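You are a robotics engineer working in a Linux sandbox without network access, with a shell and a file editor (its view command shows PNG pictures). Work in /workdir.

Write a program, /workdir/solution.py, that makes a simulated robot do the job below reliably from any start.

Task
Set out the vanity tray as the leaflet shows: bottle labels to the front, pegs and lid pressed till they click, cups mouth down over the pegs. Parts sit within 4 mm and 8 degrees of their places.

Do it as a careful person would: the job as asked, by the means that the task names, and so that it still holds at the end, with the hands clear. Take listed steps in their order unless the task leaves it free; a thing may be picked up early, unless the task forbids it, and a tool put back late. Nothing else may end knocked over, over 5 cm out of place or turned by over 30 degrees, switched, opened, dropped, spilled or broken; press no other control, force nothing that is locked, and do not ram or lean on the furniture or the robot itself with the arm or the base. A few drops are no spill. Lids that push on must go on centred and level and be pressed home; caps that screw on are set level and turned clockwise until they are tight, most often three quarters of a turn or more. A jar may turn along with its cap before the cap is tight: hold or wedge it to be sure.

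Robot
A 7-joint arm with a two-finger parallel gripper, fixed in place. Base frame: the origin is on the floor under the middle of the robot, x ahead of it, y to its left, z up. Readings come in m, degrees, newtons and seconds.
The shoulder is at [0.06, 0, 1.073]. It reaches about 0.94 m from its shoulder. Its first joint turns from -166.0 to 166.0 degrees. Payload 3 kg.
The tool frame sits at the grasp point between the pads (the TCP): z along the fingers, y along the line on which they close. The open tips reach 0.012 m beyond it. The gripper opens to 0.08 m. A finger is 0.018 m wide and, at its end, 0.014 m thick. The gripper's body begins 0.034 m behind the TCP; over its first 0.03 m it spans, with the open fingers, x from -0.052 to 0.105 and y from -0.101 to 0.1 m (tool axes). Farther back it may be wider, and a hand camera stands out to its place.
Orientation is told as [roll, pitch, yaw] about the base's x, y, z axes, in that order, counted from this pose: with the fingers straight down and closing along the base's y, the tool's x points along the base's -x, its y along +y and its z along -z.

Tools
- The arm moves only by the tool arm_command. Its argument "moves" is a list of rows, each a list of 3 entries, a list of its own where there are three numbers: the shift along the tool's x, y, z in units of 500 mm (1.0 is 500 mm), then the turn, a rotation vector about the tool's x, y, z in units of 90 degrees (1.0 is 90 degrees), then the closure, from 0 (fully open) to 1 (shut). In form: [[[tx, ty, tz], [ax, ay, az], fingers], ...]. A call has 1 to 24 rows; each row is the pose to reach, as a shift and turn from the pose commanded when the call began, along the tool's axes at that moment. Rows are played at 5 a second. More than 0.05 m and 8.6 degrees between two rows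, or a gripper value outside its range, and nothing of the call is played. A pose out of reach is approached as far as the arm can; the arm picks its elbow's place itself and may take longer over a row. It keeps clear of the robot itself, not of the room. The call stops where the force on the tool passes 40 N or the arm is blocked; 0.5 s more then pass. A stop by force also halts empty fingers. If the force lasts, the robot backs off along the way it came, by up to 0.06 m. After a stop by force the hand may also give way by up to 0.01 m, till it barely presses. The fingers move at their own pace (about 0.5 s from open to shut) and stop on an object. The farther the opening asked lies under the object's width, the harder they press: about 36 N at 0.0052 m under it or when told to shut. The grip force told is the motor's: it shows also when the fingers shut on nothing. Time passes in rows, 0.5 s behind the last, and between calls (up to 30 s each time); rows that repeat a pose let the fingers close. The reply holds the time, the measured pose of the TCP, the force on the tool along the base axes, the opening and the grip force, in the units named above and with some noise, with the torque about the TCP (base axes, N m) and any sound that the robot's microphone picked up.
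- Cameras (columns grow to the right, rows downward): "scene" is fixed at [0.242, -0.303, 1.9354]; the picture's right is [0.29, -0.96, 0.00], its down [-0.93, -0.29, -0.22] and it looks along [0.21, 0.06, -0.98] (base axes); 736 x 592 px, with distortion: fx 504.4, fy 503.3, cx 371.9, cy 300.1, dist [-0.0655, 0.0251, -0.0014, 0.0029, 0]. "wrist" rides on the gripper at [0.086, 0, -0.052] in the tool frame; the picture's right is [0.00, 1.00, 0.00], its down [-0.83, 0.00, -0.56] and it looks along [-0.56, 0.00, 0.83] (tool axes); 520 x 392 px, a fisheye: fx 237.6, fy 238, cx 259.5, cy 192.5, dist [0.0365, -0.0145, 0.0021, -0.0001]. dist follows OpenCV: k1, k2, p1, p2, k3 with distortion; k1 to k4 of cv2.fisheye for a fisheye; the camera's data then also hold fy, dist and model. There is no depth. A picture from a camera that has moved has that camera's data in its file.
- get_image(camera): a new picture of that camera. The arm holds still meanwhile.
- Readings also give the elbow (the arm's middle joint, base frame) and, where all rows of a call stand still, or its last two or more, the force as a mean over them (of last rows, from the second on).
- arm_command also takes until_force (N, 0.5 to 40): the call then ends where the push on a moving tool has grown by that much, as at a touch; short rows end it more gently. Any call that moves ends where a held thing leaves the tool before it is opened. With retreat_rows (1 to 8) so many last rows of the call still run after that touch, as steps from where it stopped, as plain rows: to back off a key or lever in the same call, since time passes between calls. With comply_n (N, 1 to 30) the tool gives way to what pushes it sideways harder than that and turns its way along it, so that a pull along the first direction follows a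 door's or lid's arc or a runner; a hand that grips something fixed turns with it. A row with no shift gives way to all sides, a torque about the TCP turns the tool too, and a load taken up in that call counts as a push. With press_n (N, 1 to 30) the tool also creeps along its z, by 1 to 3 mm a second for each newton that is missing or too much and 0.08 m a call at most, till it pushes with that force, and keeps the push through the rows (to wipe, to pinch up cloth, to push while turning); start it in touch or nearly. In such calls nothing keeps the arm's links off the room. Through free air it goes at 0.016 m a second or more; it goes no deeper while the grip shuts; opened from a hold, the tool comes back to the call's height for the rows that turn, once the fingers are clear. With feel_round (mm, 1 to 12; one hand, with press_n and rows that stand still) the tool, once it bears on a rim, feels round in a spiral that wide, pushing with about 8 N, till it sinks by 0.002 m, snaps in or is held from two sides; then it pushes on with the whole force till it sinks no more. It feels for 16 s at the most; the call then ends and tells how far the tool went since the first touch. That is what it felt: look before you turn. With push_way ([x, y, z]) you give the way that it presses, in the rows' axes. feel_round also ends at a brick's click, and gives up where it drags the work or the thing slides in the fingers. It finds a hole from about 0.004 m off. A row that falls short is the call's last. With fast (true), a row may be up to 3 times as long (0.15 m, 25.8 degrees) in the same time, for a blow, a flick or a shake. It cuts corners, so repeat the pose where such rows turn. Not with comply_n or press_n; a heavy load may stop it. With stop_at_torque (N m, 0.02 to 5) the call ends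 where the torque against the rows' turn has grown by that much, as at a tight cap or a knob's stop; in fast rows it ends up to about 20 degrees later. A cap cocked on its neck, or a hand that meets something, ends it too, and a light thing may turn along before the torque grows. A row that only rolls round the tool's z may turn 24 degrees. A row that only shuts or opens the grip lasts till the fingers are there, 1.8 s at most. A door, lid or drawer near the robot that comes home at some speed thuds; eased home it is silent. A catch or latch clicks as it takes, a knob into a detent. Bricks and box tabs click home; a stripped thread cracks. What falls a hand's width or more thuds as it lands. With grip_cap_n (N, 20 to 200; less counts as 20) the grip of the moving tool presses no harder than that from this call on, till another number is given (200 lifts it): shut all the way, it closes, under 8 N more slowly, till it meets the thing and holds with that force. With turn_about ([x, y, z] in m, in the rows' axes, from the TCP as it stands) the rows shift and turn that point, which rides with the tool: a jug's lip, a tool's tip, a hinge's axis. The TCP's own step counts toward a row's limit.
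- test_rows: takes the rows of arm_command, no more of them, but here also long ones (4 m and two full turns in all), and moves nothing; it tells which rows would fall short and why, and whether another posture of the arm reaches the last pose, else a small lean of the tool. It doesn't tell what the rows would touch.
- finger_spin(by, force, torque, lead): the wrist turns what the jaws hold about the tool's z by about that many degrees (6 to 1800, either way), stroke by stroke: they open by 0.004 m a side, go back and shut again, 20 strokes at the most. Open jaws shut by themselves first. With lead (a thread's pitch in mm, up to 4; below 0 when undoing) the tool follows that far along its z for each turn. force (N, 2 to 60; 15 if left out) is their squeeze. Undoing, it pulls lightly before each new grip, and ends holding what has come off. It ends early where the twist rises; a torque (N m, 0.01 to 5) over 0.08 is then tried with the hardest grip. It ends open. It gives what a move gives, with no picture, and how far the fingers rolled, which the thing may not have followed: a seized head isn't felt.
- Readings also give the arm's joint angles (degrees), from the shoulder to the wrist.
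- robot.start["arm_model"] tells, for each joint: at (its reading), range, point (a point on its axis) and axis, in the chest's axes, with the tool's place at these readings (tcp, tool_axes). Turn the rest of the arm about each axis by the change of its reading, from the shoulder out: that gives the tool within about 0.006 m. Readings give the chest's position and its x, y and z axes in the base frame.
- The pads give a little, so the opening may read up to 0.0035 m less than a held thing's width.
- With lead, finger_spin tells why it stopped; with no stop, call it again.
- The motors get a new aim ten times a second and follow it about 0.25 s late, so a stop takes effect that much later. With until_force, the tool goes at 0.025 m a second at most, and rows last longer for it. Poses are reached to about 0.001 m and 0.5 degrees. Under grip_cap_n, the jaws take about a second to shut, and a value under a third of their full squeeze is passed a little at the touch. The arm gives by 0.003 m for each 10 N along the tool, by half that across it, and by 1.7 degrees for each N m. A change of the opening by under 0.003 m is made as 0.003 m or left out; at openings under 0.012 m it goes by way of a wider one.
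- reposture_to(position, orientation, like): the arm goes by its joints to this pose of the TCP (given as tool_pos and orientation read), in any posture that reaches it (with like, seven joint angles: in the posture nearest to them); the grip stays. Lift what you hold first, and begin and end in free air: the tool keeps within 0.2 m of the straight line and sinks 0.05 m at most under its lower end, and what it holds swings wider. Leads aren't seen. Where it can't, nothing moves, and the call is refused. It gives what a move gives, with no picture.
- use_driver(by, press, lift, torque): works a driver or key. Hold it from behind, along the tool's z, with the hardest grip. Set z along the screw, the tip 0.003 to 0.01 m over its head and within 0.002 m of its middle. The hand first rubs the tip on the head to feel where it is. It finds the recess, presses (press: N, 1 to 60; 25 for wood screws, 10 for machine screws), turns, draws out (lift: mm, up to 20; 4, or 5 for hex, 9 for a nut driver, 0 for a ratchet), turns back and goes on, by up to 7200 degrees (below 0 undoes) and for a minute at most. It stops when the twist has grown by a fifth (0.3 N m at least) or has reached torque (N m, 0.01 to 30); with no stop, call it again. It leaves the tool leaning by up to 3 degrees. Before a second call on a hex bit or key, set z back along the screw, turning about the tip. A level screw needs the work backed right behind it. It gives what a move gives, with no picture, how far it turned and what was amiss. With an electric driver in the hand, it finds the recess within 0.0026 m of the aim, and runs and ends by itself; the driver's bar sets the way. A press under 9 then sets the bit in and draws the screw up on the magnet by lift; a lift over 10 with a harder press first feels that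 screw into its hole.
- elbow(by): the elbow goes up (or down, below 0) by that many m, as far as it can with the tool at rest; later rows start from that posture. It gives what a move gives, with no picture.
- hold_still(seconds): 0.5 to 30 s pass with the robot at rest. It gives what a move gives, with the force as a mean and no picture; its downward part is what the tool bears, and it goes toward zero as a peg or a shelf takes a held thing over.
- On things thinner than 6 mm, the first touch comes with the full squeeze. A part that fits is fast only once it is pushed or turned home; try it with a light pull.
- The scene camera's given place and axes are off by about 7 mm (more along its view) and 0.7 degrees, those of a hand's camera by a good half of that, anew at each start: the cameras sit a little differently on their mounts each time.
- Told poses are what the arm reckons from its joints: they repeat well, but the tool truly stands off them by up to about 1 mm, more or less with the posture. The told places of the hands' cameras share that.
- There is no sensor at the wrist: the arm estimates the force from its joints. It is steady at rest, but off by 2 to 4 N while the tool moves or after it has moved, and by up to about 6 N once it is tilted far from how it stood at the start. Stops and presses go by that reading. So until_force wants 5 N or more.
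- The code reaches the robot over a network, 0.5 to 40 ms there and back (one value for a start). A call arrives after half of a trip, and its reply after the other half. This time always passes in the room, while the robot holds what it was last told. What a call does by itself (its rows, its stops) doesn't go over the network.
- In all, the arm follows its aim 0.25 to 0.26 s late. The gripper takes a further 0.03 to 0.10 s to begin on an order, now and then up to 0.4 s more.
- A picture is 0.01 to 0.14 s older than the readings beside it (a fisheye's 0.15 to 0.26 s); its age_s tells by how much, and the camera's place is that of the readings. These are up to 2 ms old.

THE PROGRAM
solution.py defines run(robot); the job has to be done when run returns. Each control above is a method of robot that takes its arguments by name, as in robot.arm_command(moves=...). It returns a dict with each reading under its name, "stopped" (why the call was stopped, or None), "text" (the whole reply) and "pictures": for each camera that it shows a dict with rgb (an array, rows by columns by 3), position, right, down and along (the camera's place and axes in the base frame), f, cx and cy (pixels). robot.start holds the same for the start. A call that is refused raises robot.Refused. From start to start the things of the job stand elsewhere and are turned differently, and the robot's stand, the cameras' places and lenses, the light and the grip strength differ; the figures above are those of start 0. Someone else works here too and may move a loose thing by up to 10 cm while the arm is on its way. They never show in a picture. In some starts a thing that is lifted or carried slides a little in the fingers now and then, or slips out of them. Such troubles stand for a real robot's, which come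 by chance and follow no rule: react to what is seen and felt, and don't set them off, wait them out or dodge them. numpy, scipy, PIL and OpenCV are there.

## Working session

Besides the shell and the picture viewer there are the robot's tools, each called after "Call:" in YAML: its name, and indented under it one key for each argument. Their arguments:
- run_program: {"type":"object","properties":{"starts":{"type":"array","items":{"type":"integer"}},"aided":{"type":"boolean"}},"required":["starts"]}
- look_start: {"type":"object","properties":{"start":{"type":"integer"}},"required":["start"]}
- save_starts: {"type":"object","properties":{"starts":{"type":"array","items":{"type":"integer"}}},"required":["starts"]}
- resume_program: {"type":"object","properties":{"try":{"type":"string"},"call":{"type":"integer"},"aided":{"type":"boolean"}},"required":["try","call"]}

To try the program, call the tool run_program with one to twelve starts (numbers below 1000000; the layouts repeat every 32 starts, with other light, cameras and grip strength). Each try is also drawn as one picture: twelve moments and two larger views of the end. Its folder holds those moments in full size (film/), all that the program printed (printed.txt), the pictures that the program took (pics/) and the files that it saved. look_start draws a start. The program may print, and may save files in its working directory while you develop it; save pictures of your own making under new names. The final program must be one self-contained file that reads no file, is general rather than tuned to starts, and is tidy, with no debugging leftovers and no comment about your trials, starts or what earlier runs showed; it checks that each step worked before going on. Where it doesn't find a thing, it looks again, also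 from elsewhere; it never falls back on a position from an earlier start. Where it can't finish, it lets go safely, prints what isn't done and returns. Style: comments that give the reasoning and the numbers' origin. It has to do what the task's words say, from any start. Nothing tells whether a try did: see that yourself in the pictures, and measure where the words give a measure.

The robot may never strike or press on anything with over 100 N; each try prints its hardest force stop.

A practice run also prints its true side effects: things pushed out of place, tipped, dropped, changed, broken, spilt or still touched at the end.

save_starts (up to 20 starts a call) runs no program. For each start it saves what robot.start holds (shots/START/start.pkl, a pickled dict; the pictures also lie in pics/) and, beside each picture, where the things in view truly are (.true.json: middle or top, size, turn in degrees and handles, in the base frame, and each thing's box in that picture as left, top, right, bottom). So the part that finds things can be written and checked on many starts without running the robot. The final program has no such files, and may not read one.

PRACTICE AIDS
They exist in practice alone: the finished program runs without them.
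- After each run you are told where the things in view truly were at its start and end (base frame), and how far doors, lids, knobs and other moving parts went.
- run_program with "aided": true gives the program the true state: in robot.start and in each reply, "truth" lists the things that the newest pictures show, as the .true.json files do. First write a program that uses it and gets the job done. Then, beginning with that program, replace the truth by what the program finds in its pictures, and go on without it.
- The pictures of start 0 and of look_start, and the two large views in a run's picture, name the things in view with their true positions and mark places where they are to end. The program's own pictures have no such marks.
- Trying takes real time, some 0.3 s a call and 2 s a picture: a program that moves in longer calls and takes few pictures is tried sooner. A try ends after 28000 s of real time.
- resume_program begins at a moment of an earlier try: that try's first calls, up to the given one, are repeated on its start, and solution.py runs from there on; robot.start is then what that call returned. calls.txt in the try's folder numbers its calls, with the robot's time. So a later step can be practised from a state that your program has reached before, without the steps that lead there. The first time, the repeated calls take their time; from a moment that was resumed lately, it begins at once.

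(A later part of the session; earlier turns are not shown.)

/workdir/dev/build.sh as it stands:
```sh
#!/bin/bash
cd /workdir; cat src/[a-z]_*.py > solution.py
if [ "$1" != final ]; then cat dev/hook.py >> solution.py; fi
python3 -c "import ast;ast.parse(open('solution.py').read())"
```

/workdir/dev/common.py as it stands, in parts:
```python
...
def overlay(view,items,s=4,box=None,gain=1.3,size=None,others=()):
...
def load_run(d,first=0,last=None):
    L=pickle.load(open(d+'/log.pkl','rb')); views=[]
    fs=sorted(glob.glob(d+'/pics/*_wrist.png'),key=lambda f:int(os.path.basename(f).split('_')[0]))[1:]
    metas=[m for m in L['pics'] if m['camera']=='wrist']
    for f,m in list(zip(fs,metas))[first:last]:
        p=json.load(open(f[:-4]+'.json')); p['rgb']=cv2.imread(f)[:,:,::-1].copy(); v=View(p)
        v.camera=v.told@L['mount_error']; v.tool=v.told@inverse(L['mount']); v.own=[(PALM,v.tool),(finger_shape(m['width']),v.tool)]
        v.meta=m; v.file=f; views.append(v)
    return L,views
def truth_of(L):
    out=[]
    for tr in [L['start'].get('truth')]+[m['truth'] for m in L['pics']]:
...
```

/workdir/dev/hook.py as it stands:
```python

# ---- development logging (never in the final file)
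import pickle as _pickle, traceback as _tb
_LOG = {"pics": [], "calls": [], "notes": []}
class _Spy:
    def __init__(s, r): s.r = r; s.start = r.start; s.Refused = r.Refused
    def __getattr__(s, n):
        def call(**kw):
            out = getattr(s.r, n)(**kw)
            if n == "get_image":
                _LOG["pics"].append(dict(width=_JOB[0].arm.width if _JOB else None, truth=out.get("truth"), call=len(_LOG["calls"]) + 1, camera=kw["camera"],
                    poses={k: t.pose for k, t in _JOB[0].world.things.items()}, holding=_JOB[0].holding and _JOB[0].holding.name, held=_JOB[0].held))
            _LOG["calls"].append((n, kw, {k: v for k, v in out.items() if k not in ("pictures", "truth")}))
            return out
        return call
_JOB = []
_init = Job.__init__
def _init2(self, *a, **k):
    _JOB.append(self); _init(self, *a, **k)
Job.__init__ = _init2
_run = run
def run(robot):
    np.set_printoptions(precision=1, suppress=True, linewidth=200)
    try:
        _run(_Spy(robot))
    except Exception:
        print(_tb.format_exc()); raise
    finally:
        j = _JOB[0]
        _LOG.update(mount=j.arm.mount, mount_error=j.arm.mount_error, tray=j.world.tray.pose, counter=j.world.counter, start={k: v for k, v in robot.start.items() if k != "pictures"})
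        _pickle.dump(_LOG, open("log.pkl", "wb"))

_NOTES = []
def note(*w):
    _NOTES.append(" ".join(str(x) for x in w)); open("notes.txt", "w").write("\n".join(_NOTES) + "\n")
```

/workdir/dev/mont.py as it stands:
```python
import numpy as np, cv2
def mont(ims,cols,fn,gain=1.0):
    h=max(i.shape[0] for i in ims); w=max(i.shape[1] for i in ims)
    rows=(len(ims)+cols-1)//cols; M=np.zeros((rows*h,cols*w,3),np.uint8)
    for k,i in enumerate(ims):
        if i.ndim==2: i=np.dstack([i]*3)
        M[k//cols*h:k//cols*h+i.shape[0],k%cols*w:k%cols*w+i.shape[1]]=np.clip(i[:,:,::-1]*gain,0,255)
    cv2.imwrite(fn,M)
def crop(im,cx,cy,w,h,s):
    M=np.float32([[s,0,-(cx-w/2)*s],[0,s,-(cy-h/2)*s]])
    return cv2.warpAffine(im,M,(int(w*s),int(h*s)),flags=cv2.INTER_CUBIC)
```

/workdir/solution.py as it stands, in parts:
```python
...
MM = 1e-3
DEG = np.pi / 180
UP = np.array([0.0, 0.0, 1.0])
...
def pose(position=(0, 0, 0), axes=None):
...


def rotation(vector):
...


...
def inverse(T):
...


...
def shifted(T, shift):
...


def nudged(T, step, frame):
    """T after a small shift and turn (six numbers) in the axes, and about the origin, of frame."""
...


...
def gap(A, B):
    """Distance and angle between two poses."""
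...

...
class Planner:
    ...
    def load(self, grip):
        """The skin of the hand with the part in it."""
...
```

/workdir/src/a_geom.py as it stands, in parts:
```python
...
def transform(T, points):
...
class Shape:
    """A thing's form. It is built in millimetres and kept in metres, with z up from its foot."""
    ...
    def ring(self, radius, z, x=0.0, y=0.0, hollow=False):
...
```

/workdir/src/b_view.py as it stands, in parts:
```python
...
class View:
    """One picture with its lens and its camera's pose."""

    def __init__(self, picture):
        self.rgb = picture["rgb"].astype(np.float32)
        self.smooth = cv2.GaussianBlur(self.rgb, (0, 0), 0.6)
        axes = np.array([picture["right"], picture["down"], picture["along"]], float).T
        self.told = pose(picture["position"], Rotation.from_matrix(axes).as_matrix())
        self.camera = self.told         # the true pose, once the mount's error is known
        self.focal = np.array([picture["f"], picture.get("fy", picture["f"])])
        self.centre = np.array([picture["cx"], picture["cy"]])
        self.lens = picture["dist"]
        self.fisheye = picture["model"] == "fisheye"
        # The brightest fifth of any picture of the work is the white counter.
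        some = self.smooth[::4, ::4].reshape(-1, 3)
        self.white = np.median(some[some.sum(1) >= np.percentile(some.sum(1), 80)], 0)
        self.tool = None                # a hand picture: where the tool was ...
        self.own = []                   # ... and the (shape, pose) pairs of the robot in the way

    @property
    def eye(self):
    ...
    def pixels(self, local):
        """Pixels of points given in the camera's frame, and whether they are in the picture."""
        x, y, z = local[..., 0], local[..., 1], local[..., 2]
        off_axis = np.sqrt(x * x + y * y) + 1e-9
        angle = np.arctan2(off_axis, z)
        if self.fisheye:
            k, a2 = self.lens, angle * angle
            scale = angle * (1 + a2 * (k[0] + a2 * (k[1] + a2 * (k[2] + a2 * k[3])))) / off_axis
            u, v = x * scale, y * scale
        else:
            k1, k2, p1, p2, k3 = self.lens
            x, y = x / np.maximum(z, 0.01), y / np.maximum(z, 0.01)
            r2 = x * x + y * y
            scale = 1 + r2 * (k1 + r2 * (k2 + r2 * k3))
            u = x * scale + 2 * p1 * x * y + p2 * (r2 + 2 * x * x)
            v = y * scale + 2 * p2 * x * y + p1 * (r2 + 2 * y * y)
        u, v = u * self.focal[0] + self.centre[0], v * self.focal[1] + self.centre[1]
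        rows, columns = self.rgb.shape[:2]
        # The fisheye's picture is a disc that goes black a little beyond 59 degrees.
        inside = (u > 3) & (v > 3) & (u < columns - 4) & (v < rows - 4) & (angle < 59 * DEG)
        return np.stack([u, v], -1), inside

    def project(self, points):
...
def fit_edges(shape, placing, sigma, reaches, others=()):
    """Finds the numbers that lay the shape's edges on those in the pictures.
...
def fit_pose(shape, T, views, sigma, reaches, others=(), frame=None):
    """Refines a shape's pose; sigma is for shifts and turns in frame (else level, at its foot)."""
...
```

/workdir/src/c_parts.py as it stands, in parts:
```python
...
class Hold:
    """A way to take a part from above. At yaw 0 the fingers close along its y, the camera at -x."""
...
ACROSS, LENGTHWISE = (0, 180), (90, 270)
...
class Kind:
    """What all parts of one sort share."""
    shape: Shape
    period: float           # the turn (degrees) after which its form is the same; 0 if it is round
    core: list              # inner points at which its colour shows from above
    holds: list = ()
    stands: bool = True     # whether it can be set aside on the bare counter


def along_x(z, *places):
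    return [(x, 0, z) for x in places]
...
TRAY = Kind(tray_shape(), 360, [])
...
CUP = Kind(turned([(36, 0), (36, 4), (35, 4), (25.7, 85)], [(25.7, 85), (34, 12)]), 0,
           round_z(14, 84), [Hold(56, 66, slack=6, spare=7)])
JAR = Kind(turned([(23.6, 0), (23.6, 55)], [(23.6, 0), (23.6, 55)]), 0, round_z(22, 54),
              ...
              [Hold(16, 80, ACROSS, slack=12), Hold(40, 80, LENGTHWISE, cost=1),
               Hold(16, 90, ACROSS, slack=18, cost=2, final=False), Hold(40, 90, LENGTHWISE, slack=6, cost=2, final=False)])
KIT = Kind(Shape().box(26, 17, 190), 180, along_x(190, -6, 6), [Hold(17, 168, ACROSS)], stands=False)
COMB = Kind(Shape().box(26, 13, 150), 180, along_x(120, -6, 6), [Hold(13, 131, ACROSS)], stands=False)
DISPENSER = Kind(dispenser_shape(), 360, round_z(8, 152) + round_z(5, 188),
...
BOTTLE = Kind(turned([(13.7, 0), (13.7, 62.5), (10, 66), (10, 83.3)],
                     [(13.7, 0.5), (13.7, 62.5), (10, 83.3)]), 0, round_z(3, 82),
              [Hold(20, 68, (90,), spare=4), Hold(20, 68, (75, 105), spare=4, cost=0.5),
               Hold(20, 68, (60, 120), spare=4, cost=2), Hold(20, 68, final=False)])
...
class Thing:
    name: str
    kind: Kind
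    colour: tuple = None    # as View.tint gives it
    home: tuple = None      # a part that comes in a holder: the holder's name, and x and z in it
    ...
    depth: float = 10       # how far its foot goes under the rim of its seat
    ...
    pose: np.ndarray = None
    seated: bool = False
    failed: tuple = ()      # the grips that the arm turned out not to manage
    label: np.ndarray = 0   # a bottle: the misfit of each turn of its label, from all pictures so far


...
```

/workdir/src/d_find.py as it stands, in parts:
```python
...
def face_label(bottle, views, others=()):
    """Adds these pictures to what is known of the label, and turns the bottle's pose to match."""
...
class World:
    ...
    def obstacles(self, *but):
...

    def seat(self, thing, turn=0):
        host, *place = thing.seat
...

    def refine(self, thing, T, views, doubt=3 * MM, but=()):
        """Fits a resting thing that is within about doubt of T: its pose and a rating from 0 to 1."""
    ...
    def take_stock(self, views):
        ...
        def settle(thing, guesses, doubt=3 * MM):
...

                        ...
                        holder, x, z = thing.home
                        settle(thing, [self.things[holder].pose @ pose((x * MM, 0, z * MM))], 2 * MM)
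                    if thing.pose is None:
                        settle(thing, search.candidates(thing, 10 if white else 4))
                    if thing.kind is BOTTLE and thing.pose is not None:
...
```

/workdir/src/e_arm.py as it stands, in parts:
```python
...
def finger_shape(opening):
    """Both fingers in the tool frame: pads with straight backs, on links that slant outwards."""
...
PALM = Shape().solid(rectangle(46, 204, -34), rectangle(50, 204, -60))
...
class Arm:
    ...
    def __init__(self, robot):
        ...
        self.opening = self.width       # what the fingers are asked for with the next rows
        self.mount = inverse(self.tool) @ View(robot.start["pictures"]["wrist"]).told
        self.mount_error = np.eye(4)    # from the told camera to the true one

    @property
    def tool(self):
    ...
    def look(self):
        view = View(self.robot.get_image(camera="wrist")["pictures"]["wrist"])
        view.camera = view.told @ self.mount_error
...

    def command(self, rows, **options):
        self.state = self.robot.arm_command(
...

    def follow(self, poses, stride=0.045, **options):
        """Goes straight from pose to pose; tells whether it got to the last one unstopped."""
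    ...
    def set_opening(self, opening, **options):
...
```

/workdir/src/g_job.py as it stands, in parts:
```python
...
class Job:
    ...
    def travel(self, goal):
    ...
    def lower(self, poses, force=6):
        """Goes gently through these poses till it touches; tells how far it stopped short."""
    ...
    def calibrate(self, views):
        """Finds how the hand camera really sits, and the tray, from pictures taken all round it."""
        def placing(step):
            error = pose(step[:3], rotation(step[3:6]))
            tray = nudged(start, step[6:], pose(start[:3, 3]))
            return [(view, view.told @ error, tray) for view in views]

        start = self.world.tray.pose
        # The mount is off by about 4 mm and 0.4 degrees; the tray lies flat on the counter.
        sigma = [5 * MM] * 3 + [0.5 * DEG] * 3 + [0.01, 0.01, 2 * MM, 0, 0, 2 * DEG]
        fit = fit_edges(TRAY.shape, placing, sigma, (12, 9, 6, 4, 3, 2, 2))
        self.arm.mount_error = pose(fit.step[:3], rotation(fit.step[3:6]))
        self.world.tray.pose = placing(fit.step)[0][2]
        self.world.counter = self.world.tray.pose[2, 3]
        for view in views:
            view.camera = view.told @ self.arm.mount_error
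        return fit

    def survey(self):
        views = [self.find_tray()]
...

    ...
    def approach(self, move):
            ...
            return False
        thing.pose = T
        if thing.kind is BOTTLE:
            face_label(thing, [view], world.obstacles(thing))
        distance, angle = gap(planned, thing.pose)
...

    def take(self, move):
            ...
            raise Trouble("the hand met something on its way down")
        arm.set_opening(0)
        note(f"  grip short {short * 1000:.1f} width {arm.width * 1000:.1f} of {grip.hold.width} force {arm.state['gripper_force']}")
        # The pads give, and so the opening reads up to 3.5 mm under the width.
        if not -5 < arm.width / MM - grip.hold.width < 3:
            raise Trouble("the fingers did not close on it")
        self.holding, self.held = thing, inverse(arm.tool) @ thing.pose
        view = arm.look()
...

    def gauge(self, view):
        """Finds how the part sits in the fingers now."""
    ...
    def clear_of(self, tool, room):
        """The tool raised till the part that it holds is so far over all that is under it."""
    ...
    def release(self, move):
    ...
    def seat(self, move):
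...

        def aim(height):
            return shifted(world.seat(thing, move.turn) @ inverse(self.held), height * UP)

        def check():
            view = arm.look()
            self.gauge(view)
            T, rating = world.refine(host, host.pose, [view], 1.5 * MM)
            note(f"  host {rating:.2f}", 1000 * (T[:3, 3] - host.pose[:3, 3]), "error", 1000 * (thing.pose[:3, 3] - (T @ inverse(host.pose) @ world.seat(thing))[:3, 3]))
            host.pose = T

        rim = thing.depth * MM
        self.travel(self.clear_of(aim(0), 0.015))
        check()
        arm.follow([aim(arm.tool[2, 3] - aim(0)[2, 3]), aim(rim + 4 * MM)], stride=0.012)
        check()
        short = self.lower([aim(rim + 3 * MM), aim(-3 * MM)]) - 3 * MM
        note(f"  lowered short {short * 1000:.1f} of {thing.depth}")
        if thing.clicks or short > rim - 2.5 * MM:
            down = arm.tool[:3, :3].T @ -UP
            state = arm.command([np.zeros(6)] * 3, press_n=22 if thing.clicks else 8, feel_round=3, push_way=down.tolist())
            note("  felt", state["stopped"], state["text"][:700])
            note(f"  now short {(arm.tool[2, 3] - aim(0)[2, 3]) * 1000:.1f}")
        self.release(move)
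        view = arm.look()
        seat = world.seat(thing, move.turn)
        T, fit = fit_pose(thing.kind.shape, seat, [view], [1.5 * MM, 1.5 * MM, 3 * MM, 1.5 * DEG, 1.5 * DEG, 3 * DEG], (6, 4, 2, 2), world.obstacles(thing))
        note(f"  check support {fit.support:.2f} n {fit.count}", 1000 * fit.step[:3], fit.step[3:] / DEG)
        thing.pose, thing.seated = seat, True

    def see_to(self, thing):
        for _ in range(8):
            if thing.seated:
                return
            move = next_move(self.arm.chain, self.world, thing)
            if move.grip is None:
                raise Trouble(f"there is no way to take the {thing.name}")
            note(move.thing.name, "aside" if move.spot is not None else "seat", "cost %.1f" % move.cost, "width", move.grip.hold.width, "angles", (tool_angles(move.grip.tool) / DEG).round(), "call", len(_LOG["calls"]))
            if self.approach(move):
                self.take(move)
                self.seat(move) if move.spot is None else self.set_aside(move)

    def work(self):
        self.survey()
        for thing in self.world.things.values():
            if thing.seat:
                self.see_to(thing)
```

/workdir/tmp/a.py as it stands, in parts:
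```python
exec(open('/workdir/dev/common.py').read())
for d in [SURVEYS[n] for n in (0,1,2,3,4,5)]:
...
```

```bash
cd /workdir; python3 - <<'E'
import re
def sub(f,a,b,n=1):
    s=open(f).read(); assert s.count(a)>=1,(f,a); open(f,'w').write(s.replace(a,b) if n==0 else s.replace(a,b,n))
sub('src/b_view.py','''    """One picture with its lens and its camera's pose."""

    def __init__(self, picture):
''','''    """One picture of the hand's camera, with the poses that the tool and the camera had."""

    def __init__(self, picture, tool, mount, opening):
''')
sub('src/b_view.py','''        axes = np.array([picture["right"], picture["down"], picture["along"]], float).T
        self.told = pose(picture["position"], Rotation.from_matrix(axes).as_matrix())
        self.camera = self.told         # the true pose, once the mount's error is known
''','''        self.tool, self.camera = tool, tool @ mount
        self.own = [(PALM, tool), (finger_shape(opening), tool)]    # what of the hand is in the way
''')
sub('src/b_view.py','''        self.fisheye = picture["model"] == "fisheye"
''','')
sub('src/b_view.py','''        self.tool = None                # a hand picture: where the tool was ...
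        self.own = []                   # ... and the (shape, pose) pairs of the robot in the way
''','')
s=open('src/b_view.py').read()
a=s.index('        if self.fisheye:'); b=s.index('        u, v = u * self.focal[0]')
s=s[:a]+'''        k, a2 = self.lens, angle * angle
        scale = angle * (1 + a2 * (k[0] + a2 * (k[1] + a2 * (k[2] + a2 * k[3])))) / off_axis
'''+s[b:].replace('u, v = u * self.focal[0] + self.centre[0], v * self.focal[1] + self.centre[1]','u, v = x * scale * self.focal[0] + self.centre[0], y * scale * self.focal[1] + self.centre[1]',1)
open('src/b_view.py','w').write(s)
sub('src/e_arm.py','''        self.mount = inverse(self.tool) @ View(robot.start["pictures"]["wrist"]).told
        self.mount_error = np.eye(4)    # from the told camera to the true one
''','''        told = robot.start["pictures"]["wrist"]
        axes = Rotation.from_matrix(np.transpose([told["right"], told["down"], told["along"]]))
        self.mount = inverse(self.tool) @ pose(told["position"], axes.as_matrix())
''')
s=open('src/e_arm.py').read()
a=s.index('        view = View(self.robot.get_image'); b=s.index('    def command(')
s=s[:a]+'''        # The camera's told pose and the tool's disagree by a millimetre or two. It is the tool
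        # that has to get somewhere, so the camera's pose is reckoned from the tool's.
        picture = self.robot.get_image(camera="wrist")["pictures"]["wrist"]
        return View(picture, self.tool, self.mount, self.width)

'''+s[b:]
open('src/e_arm.py','w').write(s)
sub('src/c_parts.py','''    stands: bool = True     # whether it can be set aside on the bare counter
''','''    stands: bool = True     # whether it can be set aside on the bare counter
    squeeze: float = 200    # the most that the fingers may press it with (N); 200 is no limit
    dent: float = None      # if even 20 N would crush it: how far the fingers may press it in
''')
sub('src/c_parts.py',"[Hold(56, 66, slack=6, spare=7)])","[Hold(56, 66, slack=6, spare=7)], squeeze=20, dent=4)")
sub('src/c_parts.py',"slack=6, cost=2, final=False)])\nKIT","slack=6, cost=2, final=False)], squeeze=20)\nKIT")
sub('src/c_parts.py',"[Hold(17, 168, ACROSS)], stands=False)","[Hold(17, 168, ACROSS)], stands=False, squeeze=20)")
sub('src/c_parts.py',"[Hold(13, 131, ACROSS)], stands=False)","[Hold(13, 131, ACROSS)], stands=False, squeeze=20)")
sub('src/c_parts.py','''    seated: bool = False
''','''    host: "Thing" = None    # what it stands in now
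    seated: bool = False
''')
sub('src/d_find.py','''    def seat(self, thing, turn=0):''','''    def put(self, thing, T):
        """Sets a thing's pose, and with it those of all that stands in it."""
        for other in self.things.values():
            if other.host is thing:
                self.put(other, T @ inverse(thing.pose) @ other.pose)
        thing.pose = T

    def seat(self, thing, turn=0):''')
sub('src/d_find.py','''                        settle(thing, [self.things[holder].pose @ pose((x * MM, 0, z * MM))], 2 * MM)
''','''                        settle(thing, [self.things[holder].pose @ pose((x * MM, 0, z * MM))], 2 * MM)
                        thing.host = None if thing.pose is None else self.things[holder]
''')

s=open('src/g_job.py').read()
a=s.index('        def placing(step):'); b=s.index('    def survey(')
s=s[:a]+'''        def placing(step):
            mount = self.arm.mount @ pose(step[:3], rotation(step[3:6]))
            tray = nudged(start, step[6:], pose(start[:3, 3]))
            return [(view, view.tool @ mount, tray) for view in views]

        start = self.world.tray.pose
        # The mount is off by about 4 mm and 0.4 degrees; the tray lies flat on the counter.
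        sigma = [5 * MM] * 3 + [0.5 * DEG] * 3 + [0.01, 0.01, 2 * MM, 0, 0, 2 * DEG]
        fit = fit_edges(TRAY.shape, placing, sigma, (12, 9, 6, 4, 3, 2, 2))
        for view, camera, tray in placing(fit.step):
            view.camera = camera
        self.arm.mount = inverse(view.tool) @ camera
        self.world.tray.pose, self.world.counter = tray, tray[2, 3]
        return fit

'''+s[b:]
s=s.replace('''        arm.set_opening(0)
''','''        kind = thing.kind
        arm.set_opening((grip.hold.width - kind.dent) * MM if kind.dent else 0, grip_cap_n=kind.squeeze)
''')
s=s.replace("self.holding, self.held = thing, inverse(arm.tool) @ thing.pose","self.holding, self.held, thing.host = thing, inverse(arm.tool) @ thing.pose, None")
s=s.replace("        thing.pose = T\n        if thing.kind is BOTTLE:\n            face_label(thing, [view], world","        world.put(thing, T)\n        if thing.kind is BOTTLE:\n            face_label(thing, [view], world")
a=s.index('        def aim(height):'); b=s.index('    def see_to(')
s=s[:a]+'''        def aim(height):
            return shifted(world.seat(thing, move.turn) @ inverse(self.held), height * UP)

        def miss():
            """From the part's foot to its place."""
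            return world.seat(thing)[:3, 3] - (arm.tool @ self.held)[:3, 3]

        def check():
            view = arm.look()
            self.gauge(view)
            T, rating = world.refine(host, host.pose, [view], 1.5 * MM)
            note(f"  host {rating:.2f}", 1000 * (T[:3, 3] - host.pose[:3, 3]))
            world.put(host, T)

        rim = thing.depth * MM
        self.travel(self.clear_of(aim(0), 0.015))
        check()
        arm.follow([aim(arm.tool[2, 3] - aim(0)[2, 3]), aim(rim + 5 * MM)], stride=0.012)
        check()
        arm.follow([aim(rim + 3.5 * MM)])
        for _ in range(3):
            note("   miss", 1000 * miss(), round(gap(arm.tool, aim(0))[1] / DEG, 1))
            if np.linalg.norm(miss()[:2]) < 0.3 * MM:
                break
            arm.follow([shifted(arm.tool, miss() + (rim + 2 * MM) * UP)])
        self.lower([shifted(arm.tool, miss() - 3 * MM * UP)])
        note("  lowered", 1000 * miss(), "of", thing.depth, arm.state["ft_force"])
        if thing.clicks or -miss()[2] > rim - 2.5 * MM:
            down = arm.tool[:3, :3].T @ -UP
            state = arm.command([np.zeros(6)] * 3, press_n=22 if thing.clicks else 8, feel_round=3, push_way=down.tolist())
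            note("  felt", (state["stopped"] or "")[:50], state.get("heard"), 1000 * miss())
        self.release(move)
        view = arm.look()
        seat = world.seat(thing, move.turn)
        T, fit = fit_pose(thing.kind.shape, seat, [view], [1.5 * MM, 1.5 * MM, 3 * MM, 1.5 * DEG, 1.5 * DEG, 3 * DEG], (6, 4, 2, 2), world.obstacles(thing))
        note(f"  check support {fit.support:.2f} n {fit.count}", 1000 * fit.step[:3], fit.step[3:] / DEG)
        thing.pose, thing.seated, thing.host = seat, True, host

'''+s[b:]
s=s.replace("        for thing in self.world.things.values():\n            if thing.seat:","        for thing in self.world.things.values():\n            if thing.seat:")
open('src/g_job.py','w').write(s)

open('dev/hook.py','w').write('''

# ---- development logging (never in the final file)
import pickle as _pickle, traceback as _tb, base64 as _b64
_LOG = {"pics": [], "calls": [], "states": {}}
_STATE = None
#STATE
_BASE = _STATE["call"] if _STATE else 0
def _n(): return _BASE + len(_LOG["calls"])
class _Spy:
    def __init__(s, r): s.r = r; s.start = _STATE["start"] if _STATE else r.start; s.Refused = r.Refused
    def __getattr__(s, n):
        def call(**kw):
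            out = getattr(s.r, n)(**kw)
            j = _JOB[0]
            if n == "get_image":
                _LOG["pics"].append(dict(width=j.arm.width, tool=j.arm.tool, truth=out.get("truth"), call=_n() + 1, camera=kw["camera"],
                    poses={k: t.pose for k, t in j.world.things.items()}, holding=j.holding and j.holding.name, held=j.held))
            _LOG["calls"].append((n, kw, {k: v for k, v in out.items() if k not in ("pictures", "truth")}))
            if out.get("heard"): note("   HEARD", out["heard"], "call", _n())
            if out.get("stopped") and "as much as was asked" not in out["stopped"] and "bears again" not in out["stopped"]: note("   STOPPED", out["stopped"][:150], "call", _n())
            return out
        return call
_JOB = []
_init = Job.__init__
def _init2(self, robot):
    _JOB.append(self); _init(self, robot)
    if _STATE:
        self.arm.state, self.arm.opening, self.arm.mount = _STATE["arm"]
        self.world.counter = _STATE["counter"]; self.world.extent = Delaunay(_STATE["extent"])
        for k, (p, host, seated, label) in _STATE["things"].items():
            t = self.world.things[k]; t.pose, t.host, t.seated, t.label = p, host and self.world.things[host], seated, label
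        self.survey = lambda: None
Job.__init__ = _init2
_see = Job.see_to
def _see2(self, thing):
    if not thing.seated:
        w, a = self.world, self.arm
        st = {k: v for k, v in a.robot.start.items() if k not in ("pictures", "truth")}
        st["pictures"] = {"wrist": {k: v for k, v in a.robot.start["pictures"]["wrist"].items() if k != "rgb"}}
        _LOG["states"].setdefault(thing.name, dict(call=_n(), start=st, arm=({k: v for k, v in a.state.items() if k not in ("pictures", "truth")}, a.opening, a.mount),
            counter=w.counter, extent=w.extent.points, things={k: (t.pose, t.host and t.host.name, t.seated, t.label) for k, t in w.things.items()}))
    if _STATE and _STATE.get("only") and thing.name not in _STATE["only"]: return
    _see(self, thing)
Job.see_to = _see2
_run = run
def run(robot):
    np.set_printoptions(precision=1, suppress=True, linewidth=200)
    try:
        _run(_Spy(robot))
    except Exception:
        print(_tb.format_exc()); raise
    finally:
        j = _JOB[0]
        _LOG.update(base=_BASE, mount=j.arm.mount, tray=j.world.tray.pose, counter=j.world.counter, start={k: v for k, v in j.arm.robot.start.items() if k != "pictures"})
        _pickle.dump(_LOG, open("log.pkl", "wb"))

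_NOTES = []
def note(*w):
    _NOTES.append(" ".join(str(x) for x in w)); open("notes.txt", "w").write("\\n".join(_NOTES) + "\\n")
''')
open('dev/resume.py','w').write('''import sys,pickle,base64
# dev/resume.py RUN PART [only parts...] : puts the Job's state before PART into solution.py
S=pickle.load(open(sys.argv[1]+'/log.pkl','rb'))['states'][sys.argv[2]]
S['only']=sys.argv[3:]
s=open('/workdir/solution.py').read()
open('/workdir/solution.py','w').write(s.replace('#STATE','_STATE = _pickle.loads(_b64.b64decode(%r))'%base64.b64encode(pickle.dumps(S))))
print('resume at call',S['call'])
''')
s=open('dev/common.py').read()
a=s.index("        p=json.load(open(f[:-4]"); b=s.index("        v.meta=m;")
s=s[:a]+'''        p=json.load(open(f[:-4]+'.json')); p['rgb']=cv2.imread(f)[:,:,::-1].copy()
        if 'tool' in m: v=View(p,m['tool'],L['mount'],m['width'])
        else:
            told=pose(p['position'],Rotation.from_matrix(np.transpose([p['right'],p['down'],p['along']])).as_matrix())
            v=View(p,told@inverse(L['mount']),L['mount']@L['mount_error'],m['width'])
'''+s[b:]
s=s.replace("""key=lambda f:int(os.path.basename(f).split('_')[0]))[1:]
    metas=[m for m in L['pics'] if m['camera']=='wrist']""","""key=lambda f:int(os.path.basename(f).split('_')[0]))
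    metas=[m for m in L['pics'] if m['camera']=='wrist']; fs=fs[len(fs)-len(metas):]""")
open('dev/common.py','w').write(s)
E
sed -i 's/len(_LOG\["calls"\]))$/_n())/' src/g_job.py; dev/build.sh; grep -n "_n()" src/g_job.py | cut -c1-60
```

```text
241:            note(move.thing.name, "aside" if move.spot i
```

Call:
run_program:
  starts: [0]
  aided: true

```text
start 0: the program crashed; ended at 162 s after 76 calls; force stops 0; side effects: vt cup1 is still touched; picture: runs/010_start0/film.png
truly, at the start (base frame, m): hand wash dispenser middle [0.822, -0.07, 0.835], turned 38.0 degrees; amenity caddy middle [0.399, 0.023, 0.771], turned 1.0 degrees; shower cap carton middle [0.369, 0.271, 0.79], turned -90.0 degrees; cotton bud carton middle [0.351, -0.246, 0.79], turned 107.0 degrees; teal dental kit middle [0.62, 0.16, 0.84], turned 0.0 degrees; comb carton middle [0.58, 0.16, 0.82], turned 0.0 degrees; orange dental kit middle [0.546, 0.16, 0.84], turned 0.0 degrees; welcome sign middle [0.383, 0.159, 0.785], turned 0.0 degrees; rinse cup middle [0.461, -0.554, 0.782], turned 105.0 degrees; rinse cup middle [0.647, -0.588, 0.782], turned -101.0 degrees; shampoo miniature middle [0.414, -0.238, 0.781], turned -107.0 degrees; conditioner miniature middle [0.308, -0.427, 0.781], turned 100.0 degrees; shower gel miniature middle [0.427, -0.67, 0.781], turned 20.0 degrees; body lotion miniature middle [0.403, -0.399, 0.781], turned -169.0 degrees; china soap dish middle [0.56, 0.312, 0.751], turned -91.0 degrees; lavender soap middle [0.324, -0.078, 0.75], turned 82.0 degrees
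truly, at the end (base frame, m): hand wash dispenser middle [0.822, -0.07, 0.835], turned 38.0 degrees; amenity caddy middle [0.399, 0.023, 0.771], turned 1.0 degrees; shower cap carton middle [0.369, 0.271, 0.79], turned -90.0 degrees; teal dental kit middle [0.62, 0.16, 0.84], turned 0.0 degrees; comb carton middle [0.58, 0.16, 0.82], turned 0.0 degrees; orange dental kit middle [0.546, 0.16, 0.84], turned 0.0 degrees; welcome sign middle [0.383, 0.159, 0.785], turned 0.0 degrees; rinse cup middle [0.461, -0.554, 0.782], turned 105.0 degrees; rinse cup middle [0.648, -0.587, 0.783], turned -100.0 degrees; conditioner miniature middle [0.308, -0.427, 0.781], turned 100.0 degrees; shower gel miniature middle [0.427, -0.67, 0.781], turned 20.0 degrees; body lotion miniature middle [0.403, -0.399, 0.781], turned -169.0 degrees; china soap dish middle [0.56, 0.312, 0.751], turned -91.0 degrees; cotton pad jar middle [0.49, -0.753, 0.768], turned 97.0 degrees; cup peg middle [0.574, -0.44, 0.764], turned -74.0 degrees; wooden jar lid middle [0.353, -0.524, 0.753], turned -78.0 degrees
Traceback (most recent call last):
  File "solution.py", line 1573, in run
    _run(_Spy(robot))
    ~~~~^^^^^^^^^^^^^
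  File "solution.py", line 1523, in run
    Job(robot).work()
    ~~~~~~~~~~~~~~~^^
  File "solution.py", line 1519, in work
    self.see_to(thing)
    ~~~~~~~~~~~^^^^^^^
  File "solution.py", line 1567, in _see2
    _see(self, thing)
    ~~~~^^^^^^^^^^^^^
  File "solution.py", line 1512, in see_to
    self.take(move)
    ~~~~~~~~~^^^^^^
  File "solution.py", line 1417, in take
    raise Trouble("the fingers did not close on it")
<run_path>.Trouble: the fingers did not close on it

Traceback (most recent call last):
  File "solution.py", line 1573, in run
    _run(_Spy(robot))
    ~~~~^^^^^^^^^^^^^
  File "solution.py", line 1523, in run
    Job(robot).work()
    ~~~~~~~~~~~~~~~^^
  File "solution.py", line 1519, in work
    self.see_to(thing)
    ~~~~~~~~~~~^^^^^^^
  File "solution.py", line 1567, in _see2
    _see(self, thing)
    ~~~~^^^^^^^^^^^^^
  File "solution.py", line 1512, in see_to
    self.take(move)
    ~~~~~~~~~^^^^^^
  File "solution.py", line 1417, in take
    raise Trouble("the fingers did not close on it")
<run_path>.Trouble: the fingers did not close on it
```

```bash
cd /workdir; cat runs/010_start0/notes.txt; cat > dev/calls.py <<'E'
import sys,pickle,numpy as np
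L=pickle.load(open(sys.argv[1]+'/log.pkl','rb')); a,b=int(sys.argv[2]),int(sys.argv[3])
np.set_printoptions(precision=1,suppress=True)
for i,(n,kw,o) in enumerate(L['calls'],1+L.get('base',0)):
    if a<=i<=b:
        if n=='get_image': print(i,'picture'); continue
        print(i,n[:7],len(kw.get('moves',[])),{k:v for k,v in kw.items() if k not in('moves','push_way')},np.array(kw['moves'][-1][0])*500 if 'moves' in kw else '',o['tool_pos'],o['orientation'],o['ft_force'],o['width'],o['gripper_force'],(o['stopped'] or '')[:60],o.get('heard',''))
E
python3 dev/calls.py runs/010_start0 62 80
```

```text
left peg seat cost 0.1 width 16 angles [-15.  -0.   0.] call 37
  hover left peg rating 0.73 shift [0.7 1.  0. ] 0.0
  grip short 0.2 width 15.1 of 16 force 36.1
  closed support 0.84 n 19 [0.1 0.9 0. ] [-0.1  0.   0. ]
  gauge support 0.76 n 29 [-0.4 -0.  -0.1] [-0.1 -0.5  0. ] foot [-0.2 -0.9  0.1]
  host 0.68 [ 1.1 -0.   0. ]
  gauge support 0.76 n 19 [-0.4 -0.  -0.2] [ 0.  -0.2  0. ] foot [-0.2 -0.6  0.2]
  host 0.73 [0.3 0.  0.1]
   miss [ 0.3  0.6 -9.1] 0.2
   miss [-1.   0.1 -8. ] 0.2
   miss [ 0.5 -0.5 -8. ] 0.2
   touch stopped in row 3: the force on the tool changed by as much as was asked; the commanded pose now lies on the row's line, as far along as the tool got 8.7 [-1.1, -1.1, 1.7]
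  lowered [ 0.1  0.6 -5. ] of 6 [-1.0, -1.7, 2.1]
   HEARD snap call 53
  felt stopped in row 3: it sank and bears again, or is h snap [ 0.   0.7 -0.3]
  check support 0.97 n 45 [-0.1 -0.5  0.5] [0.2 0.3 0. ]
right peg seat cost 0.8 width 16 angles [-90.  16.   0.] call 56
  hover right peg rating 0.67 shift [ 1.1 -0.  -0.1] 0.0
  grip short 0.3 width 14.8 of 16 force 35.8
  closed support 0.68 n 25 [ 0.4 -0.1 -0. ] [ 0.   0.1 -0. ]
  gauge support 0.79 n 34 [-0.4  0.1 -0.7] [ 0.1  0.4 -0. ] foot [0.1 0.2 0.7]
  host 0.75 [-0.  -0.   0.2]
  gauge support 0.89 n 23 [-0.2  0.1 -0.1] [ 0.1 -0.2 -0. ] foot [-0.2 -0.3  0.1]
  host 0.65 [0.5 0.4 0.4]
   miss [ -0.   -0.  -10.1] 0.2
   touch stopped in row 4: the force on the tool changed by as much as was asked; the commanded pose now lies on the row's line, as far along as the tool got 8.6 [-1.5, -1.4, 1.0]
  lowered [-0.  -0.1 -5.6] of 6 [-1.1, -1.1, 0.4]
  felt  None [-2.9  1.3 -4. ]
  check support 0.23 n 41 [-0.1 -0.2  1.2] [ 0.1 -0.2 -0. ]
left cup seat cost 0.8 width 56 angles [15. 16.  0.] call 72
  hover left cup rating 0.51 shift [1.2 3.  0.1] 0.0
   STOPPED stopped in row 2: the held thing left the tool; the commanded pose is now the measured one call 76
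  grip short -0.0 width 50.8 of 56 force 3.6
62 arm_com 12 {} [230.2  38.4 -89.6] [0.5941, -0.4239, 0.831] [0.4, -15.6, -119.9] [-0.1, -1.7, 0.2] 0.0148 36.0  
63 picture
64 arm_com 4 {} [ 5.6  0.3 19.8] [0.5946, -0.424, 0.8098] [0.0, -16.6, -120.2] [-0.8, -0.7, 0.0] 0.0148 36.2  
65 picture
66 arm_com 2 {} [ 0.7 -0.1  0.3] [0.5949, -0.4236, 0.8099] [0.0, -15.9, -120.2] [-1.8, -1.7, 0.6] 0.0148 36.8  
67 arm_com 5 {'until_force': 6} [ 3.5 -0.  12.6] [0.5949, -0.4235, 0.8054] [0.0, -15.9, -120.3] [-1.5, -1.4, 1.0] 0.0151 36.4 stopped in row 4: the force on the tool changed by as much a 
68 arm_com 4 {'until_force': 6} [2.2 0.  8.3] [0.5949, -0.4235, 0.8054] [0.0, -15.9, -120.2] [-1.1, -1.1, 0.4] 0.0151 35.9 stopped in row 3: the force on the tool changed by as much a 
69 arm_com 3 {'press_n': 22, 'feel_round': 3} [0. 0. 0.] [0.5973, -0.4249, 0.8038] [0.4, -15.7, -121.7] [-0.4, 0.2, 7.9] 0.0151 36.5  
70 arm_com 2 {} [0. 0. 0.] [0.5973, -0.4248, 0.8038] [0.4, -15.7, -121.7] [-0.4, -2.2, 1.7] 0.0281 0.0  
71 arm_com 4 {} [ -9.6   0.2 -34.2] [0.5964, -0.4262, 0.8369] [0.0, -16.1, -120.8] [-0.4, -2.4, 0.6] 0.0281 0.1  
72 picture
73 arm_com 11 {} [-114.1  125.6   14.4] [0.6468, -0.5875, 0.8541] [0.2, -16.0, -75.0] [-1.9, -1.0, 0.4] 0.0699 0.1  
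74 picture
75 arm_com 11 {'until_force': 8} [11.5  1.  32.4] [0.647, -0.5851, 0.8198] [0.2, -16.0, -75.0] [0.0, -0.9, 0.3] 0.0699 0.1  
76 arm_com 2 {'grip_cap_n': 20} [0. 0. 0.] [0.6471, -0.585, 0.8201] [0.2, -16.1, -75.0] [-0.6, -0.3, 0.1] 0.0508 3.6 stopped in row 2: the held thing left the tool; the commande 
```

```bash
cd /workdir; cat > tmp/a.py <<'E'
exec(open('/workdir/dev/common.py').read())
L,V=load_run('runs/010_start0',14)
ims=[]
for v in V:
    if v.meta['call'] in (44,46,56,63,65,72):
        P=v.meta['poses']; tr=P['tray']; x=93.8 if v.meta['call']<60 else 174.4
        c=v.project(transform(tr,np.array([x,40.1,10])*MM))[0]
        S=Shape().ring(38.6,20,x,40.1).ring(4.5,10,x,40.1)
        ims.append(overlay(v,[(S,tr)],s=2.6,box=(c[0],c[1]+20,200,190)))
mont(ims,3,'tmp/o.png')
E
python3 tmp/a.py
```

```text
(no output)
```

View /workdir/tmp/o.png

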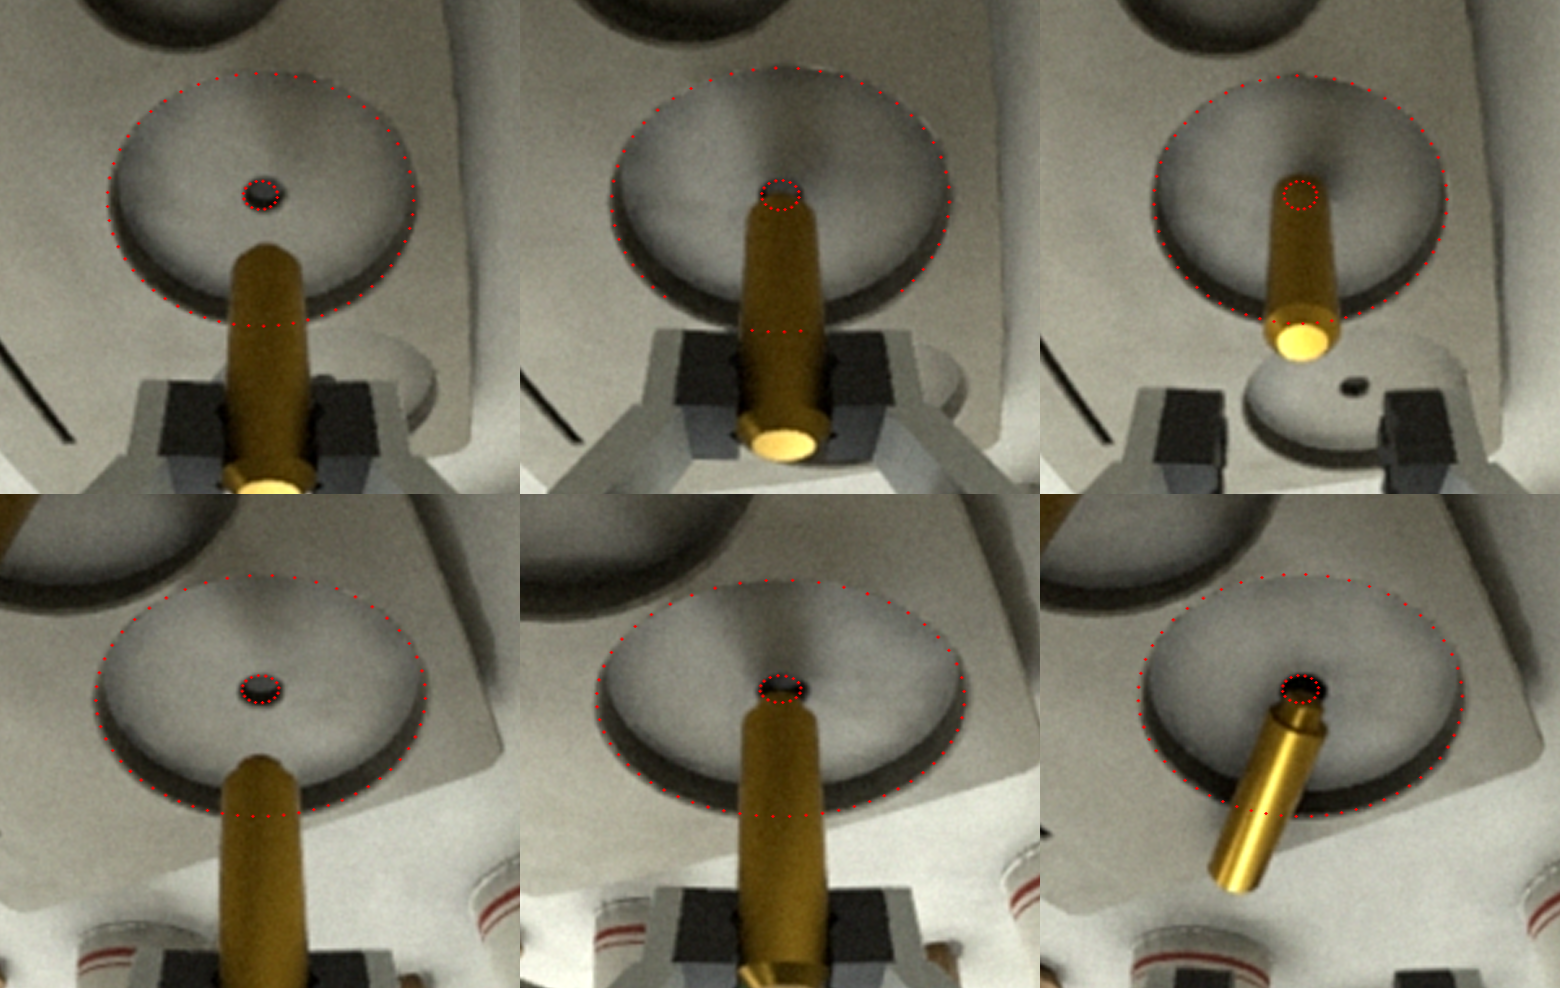

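```bash
cd /workdir; python3 - <<'E'
s=open('src/g_job.py').read()
a=s.index('        if thing.clicks or -miss()'); b=s.index('        self.release(move)\n        view')
s=s[:a]+'''        down = (arm.tool[:3, :3].T @ -UP).tolist()
        if thing.clicks:
            state = arm.command([np.zeros(6)] * 10, press_n=25, push_way=down)
            note("  pressed", state.get("heard"), 1000 * miss(), state["ft_force"], state.get("mean force"))
        if -miss()[2] > rim - 2.5 * MM:
            state = arm.command([np.zeros(6)] * 3, press_n=22 if thing.clicks else 8, feel_round=3, push_way=down)
            note("  felt", (state["stopped"] or "")[:50], state.get("heard"), 1000 * miss())
'''+s[b:]
s=s.replace("if not -5 < arm.width / MM - grip.hold.width < 3:","if not -5 < arm.width / MM - grip.hold.width + (kind.dent or 0) < 3:")
open('src/g_job.py','w').write(s)
s=open('src/c_parts.py').read().replace("squeeze=20, dent=4","dent=4"); open('src/c_parts.py','w').write(s)
E
dev/build.sh; python3 dev/resume.py runs/010_start0 "right peg"
```

```text
resume at call 56
```

Call:
resume_program:
  try: "runs/010_start0"
  call: 56
  aided: true

```text
start 0: the program ran to its end; ended at 759 s after 404 calls; force stops 0; side effects: none; picture: runs/011_start0/film.png
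truly, at the start (base frame, m): hand wash dispenser middle [0.822, -0.07, 0.835], turned 38.0 degrees; amenity caddy middle [0.399, 0.023, 0.771], turned 1.0 degrees; shower cap carton middle [0.369, 0.271, 0.79], turned -90.0 degrees; cotton bud carton middle [0.351, -0.246, 0.79], turned 107.0 degrees; teal dental kit middle [0.62, 0.16, 0.84], turned 0.0 degrees; comb carton middle [0.58, 0.16, 0.82], turned 0.0 degrees; orange dental kit middle [0.546, 0.16, 0.84], turned 0.0 degrees; welcome sign middle [0.383, 0.159, 0.785], turned 0.0 degrees; rinse cup middle [0.461, -0.554, 0.782], turned 105.0 degrees; rinse cup middle [0.647, -0.588, 0.782], turned -101.0 degrees; shampoo miniature middle [0.414, -0.238, 0.781], turned -107.0 degrees; conditioner miniature middle [0.308, -0.427, 0.781], turned 100.0 degrees; shower gel miniature middle [0.427, -0.67, 0.781], turned 20.0 degrees; body lotion miniature middle [0.403, -0.399, 0.781], turned -169.0 degrees; china soap dish middle [0.56, 0.312, 0.751], turned -91.0 degrees; lavender soap middle [0.324, -0.078, 0.75], turned 82.0 degrees
truly, at the end (base frame, m): hand wash dispenser middle [0.715, -0.104, 0.776], turned -105.0 degrees; amenity caddy middle [0.595, -0.175, 0.781], turned -90.0 degrees; shower cap carton middle [0.582, -0.151, 0.805], turned -90.0 degrees; cotton bud carton middle [0.582, -0.198, 0.805], turned 90.0 degrees; teal dental kit middle [0.607, -0.145, 0.85], turned -90.0 degrees; comb carton middle [0.607, -0.176, 0.83], turned -90.0 degrees; orange dental kit middle [0.607, -0.206, 0.85], turned -90.0 degrees; welcome sign middle [0.494, -0.394, 0.79], turned -90.0 degrees; rinse cup middle [0.596, -0.421, 0.792], turned 105.0 degrees; rinse cup middle [0.643, -0.513, 0.782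], turned -100.0 degrees; shampoo miniature middle [0.414, -0.238, 0.781], turned -107.0 degrees; conditioner miniature middle [0.504, -0.211, 0.791], turned -90.0 degrees; shower gel miniature middle [0.505, -0.256, 0.791], turned -94.0 degrees; body lotion miniature middle [0.505, -0.3, 0.791], turned -79.0 degrees; china soap dish middle [0.505, -0.086, 0.761], turned 89.0 degrees; lavender soap middle [0.503, -0.086, 0.774], turned 88.0 degrees
```

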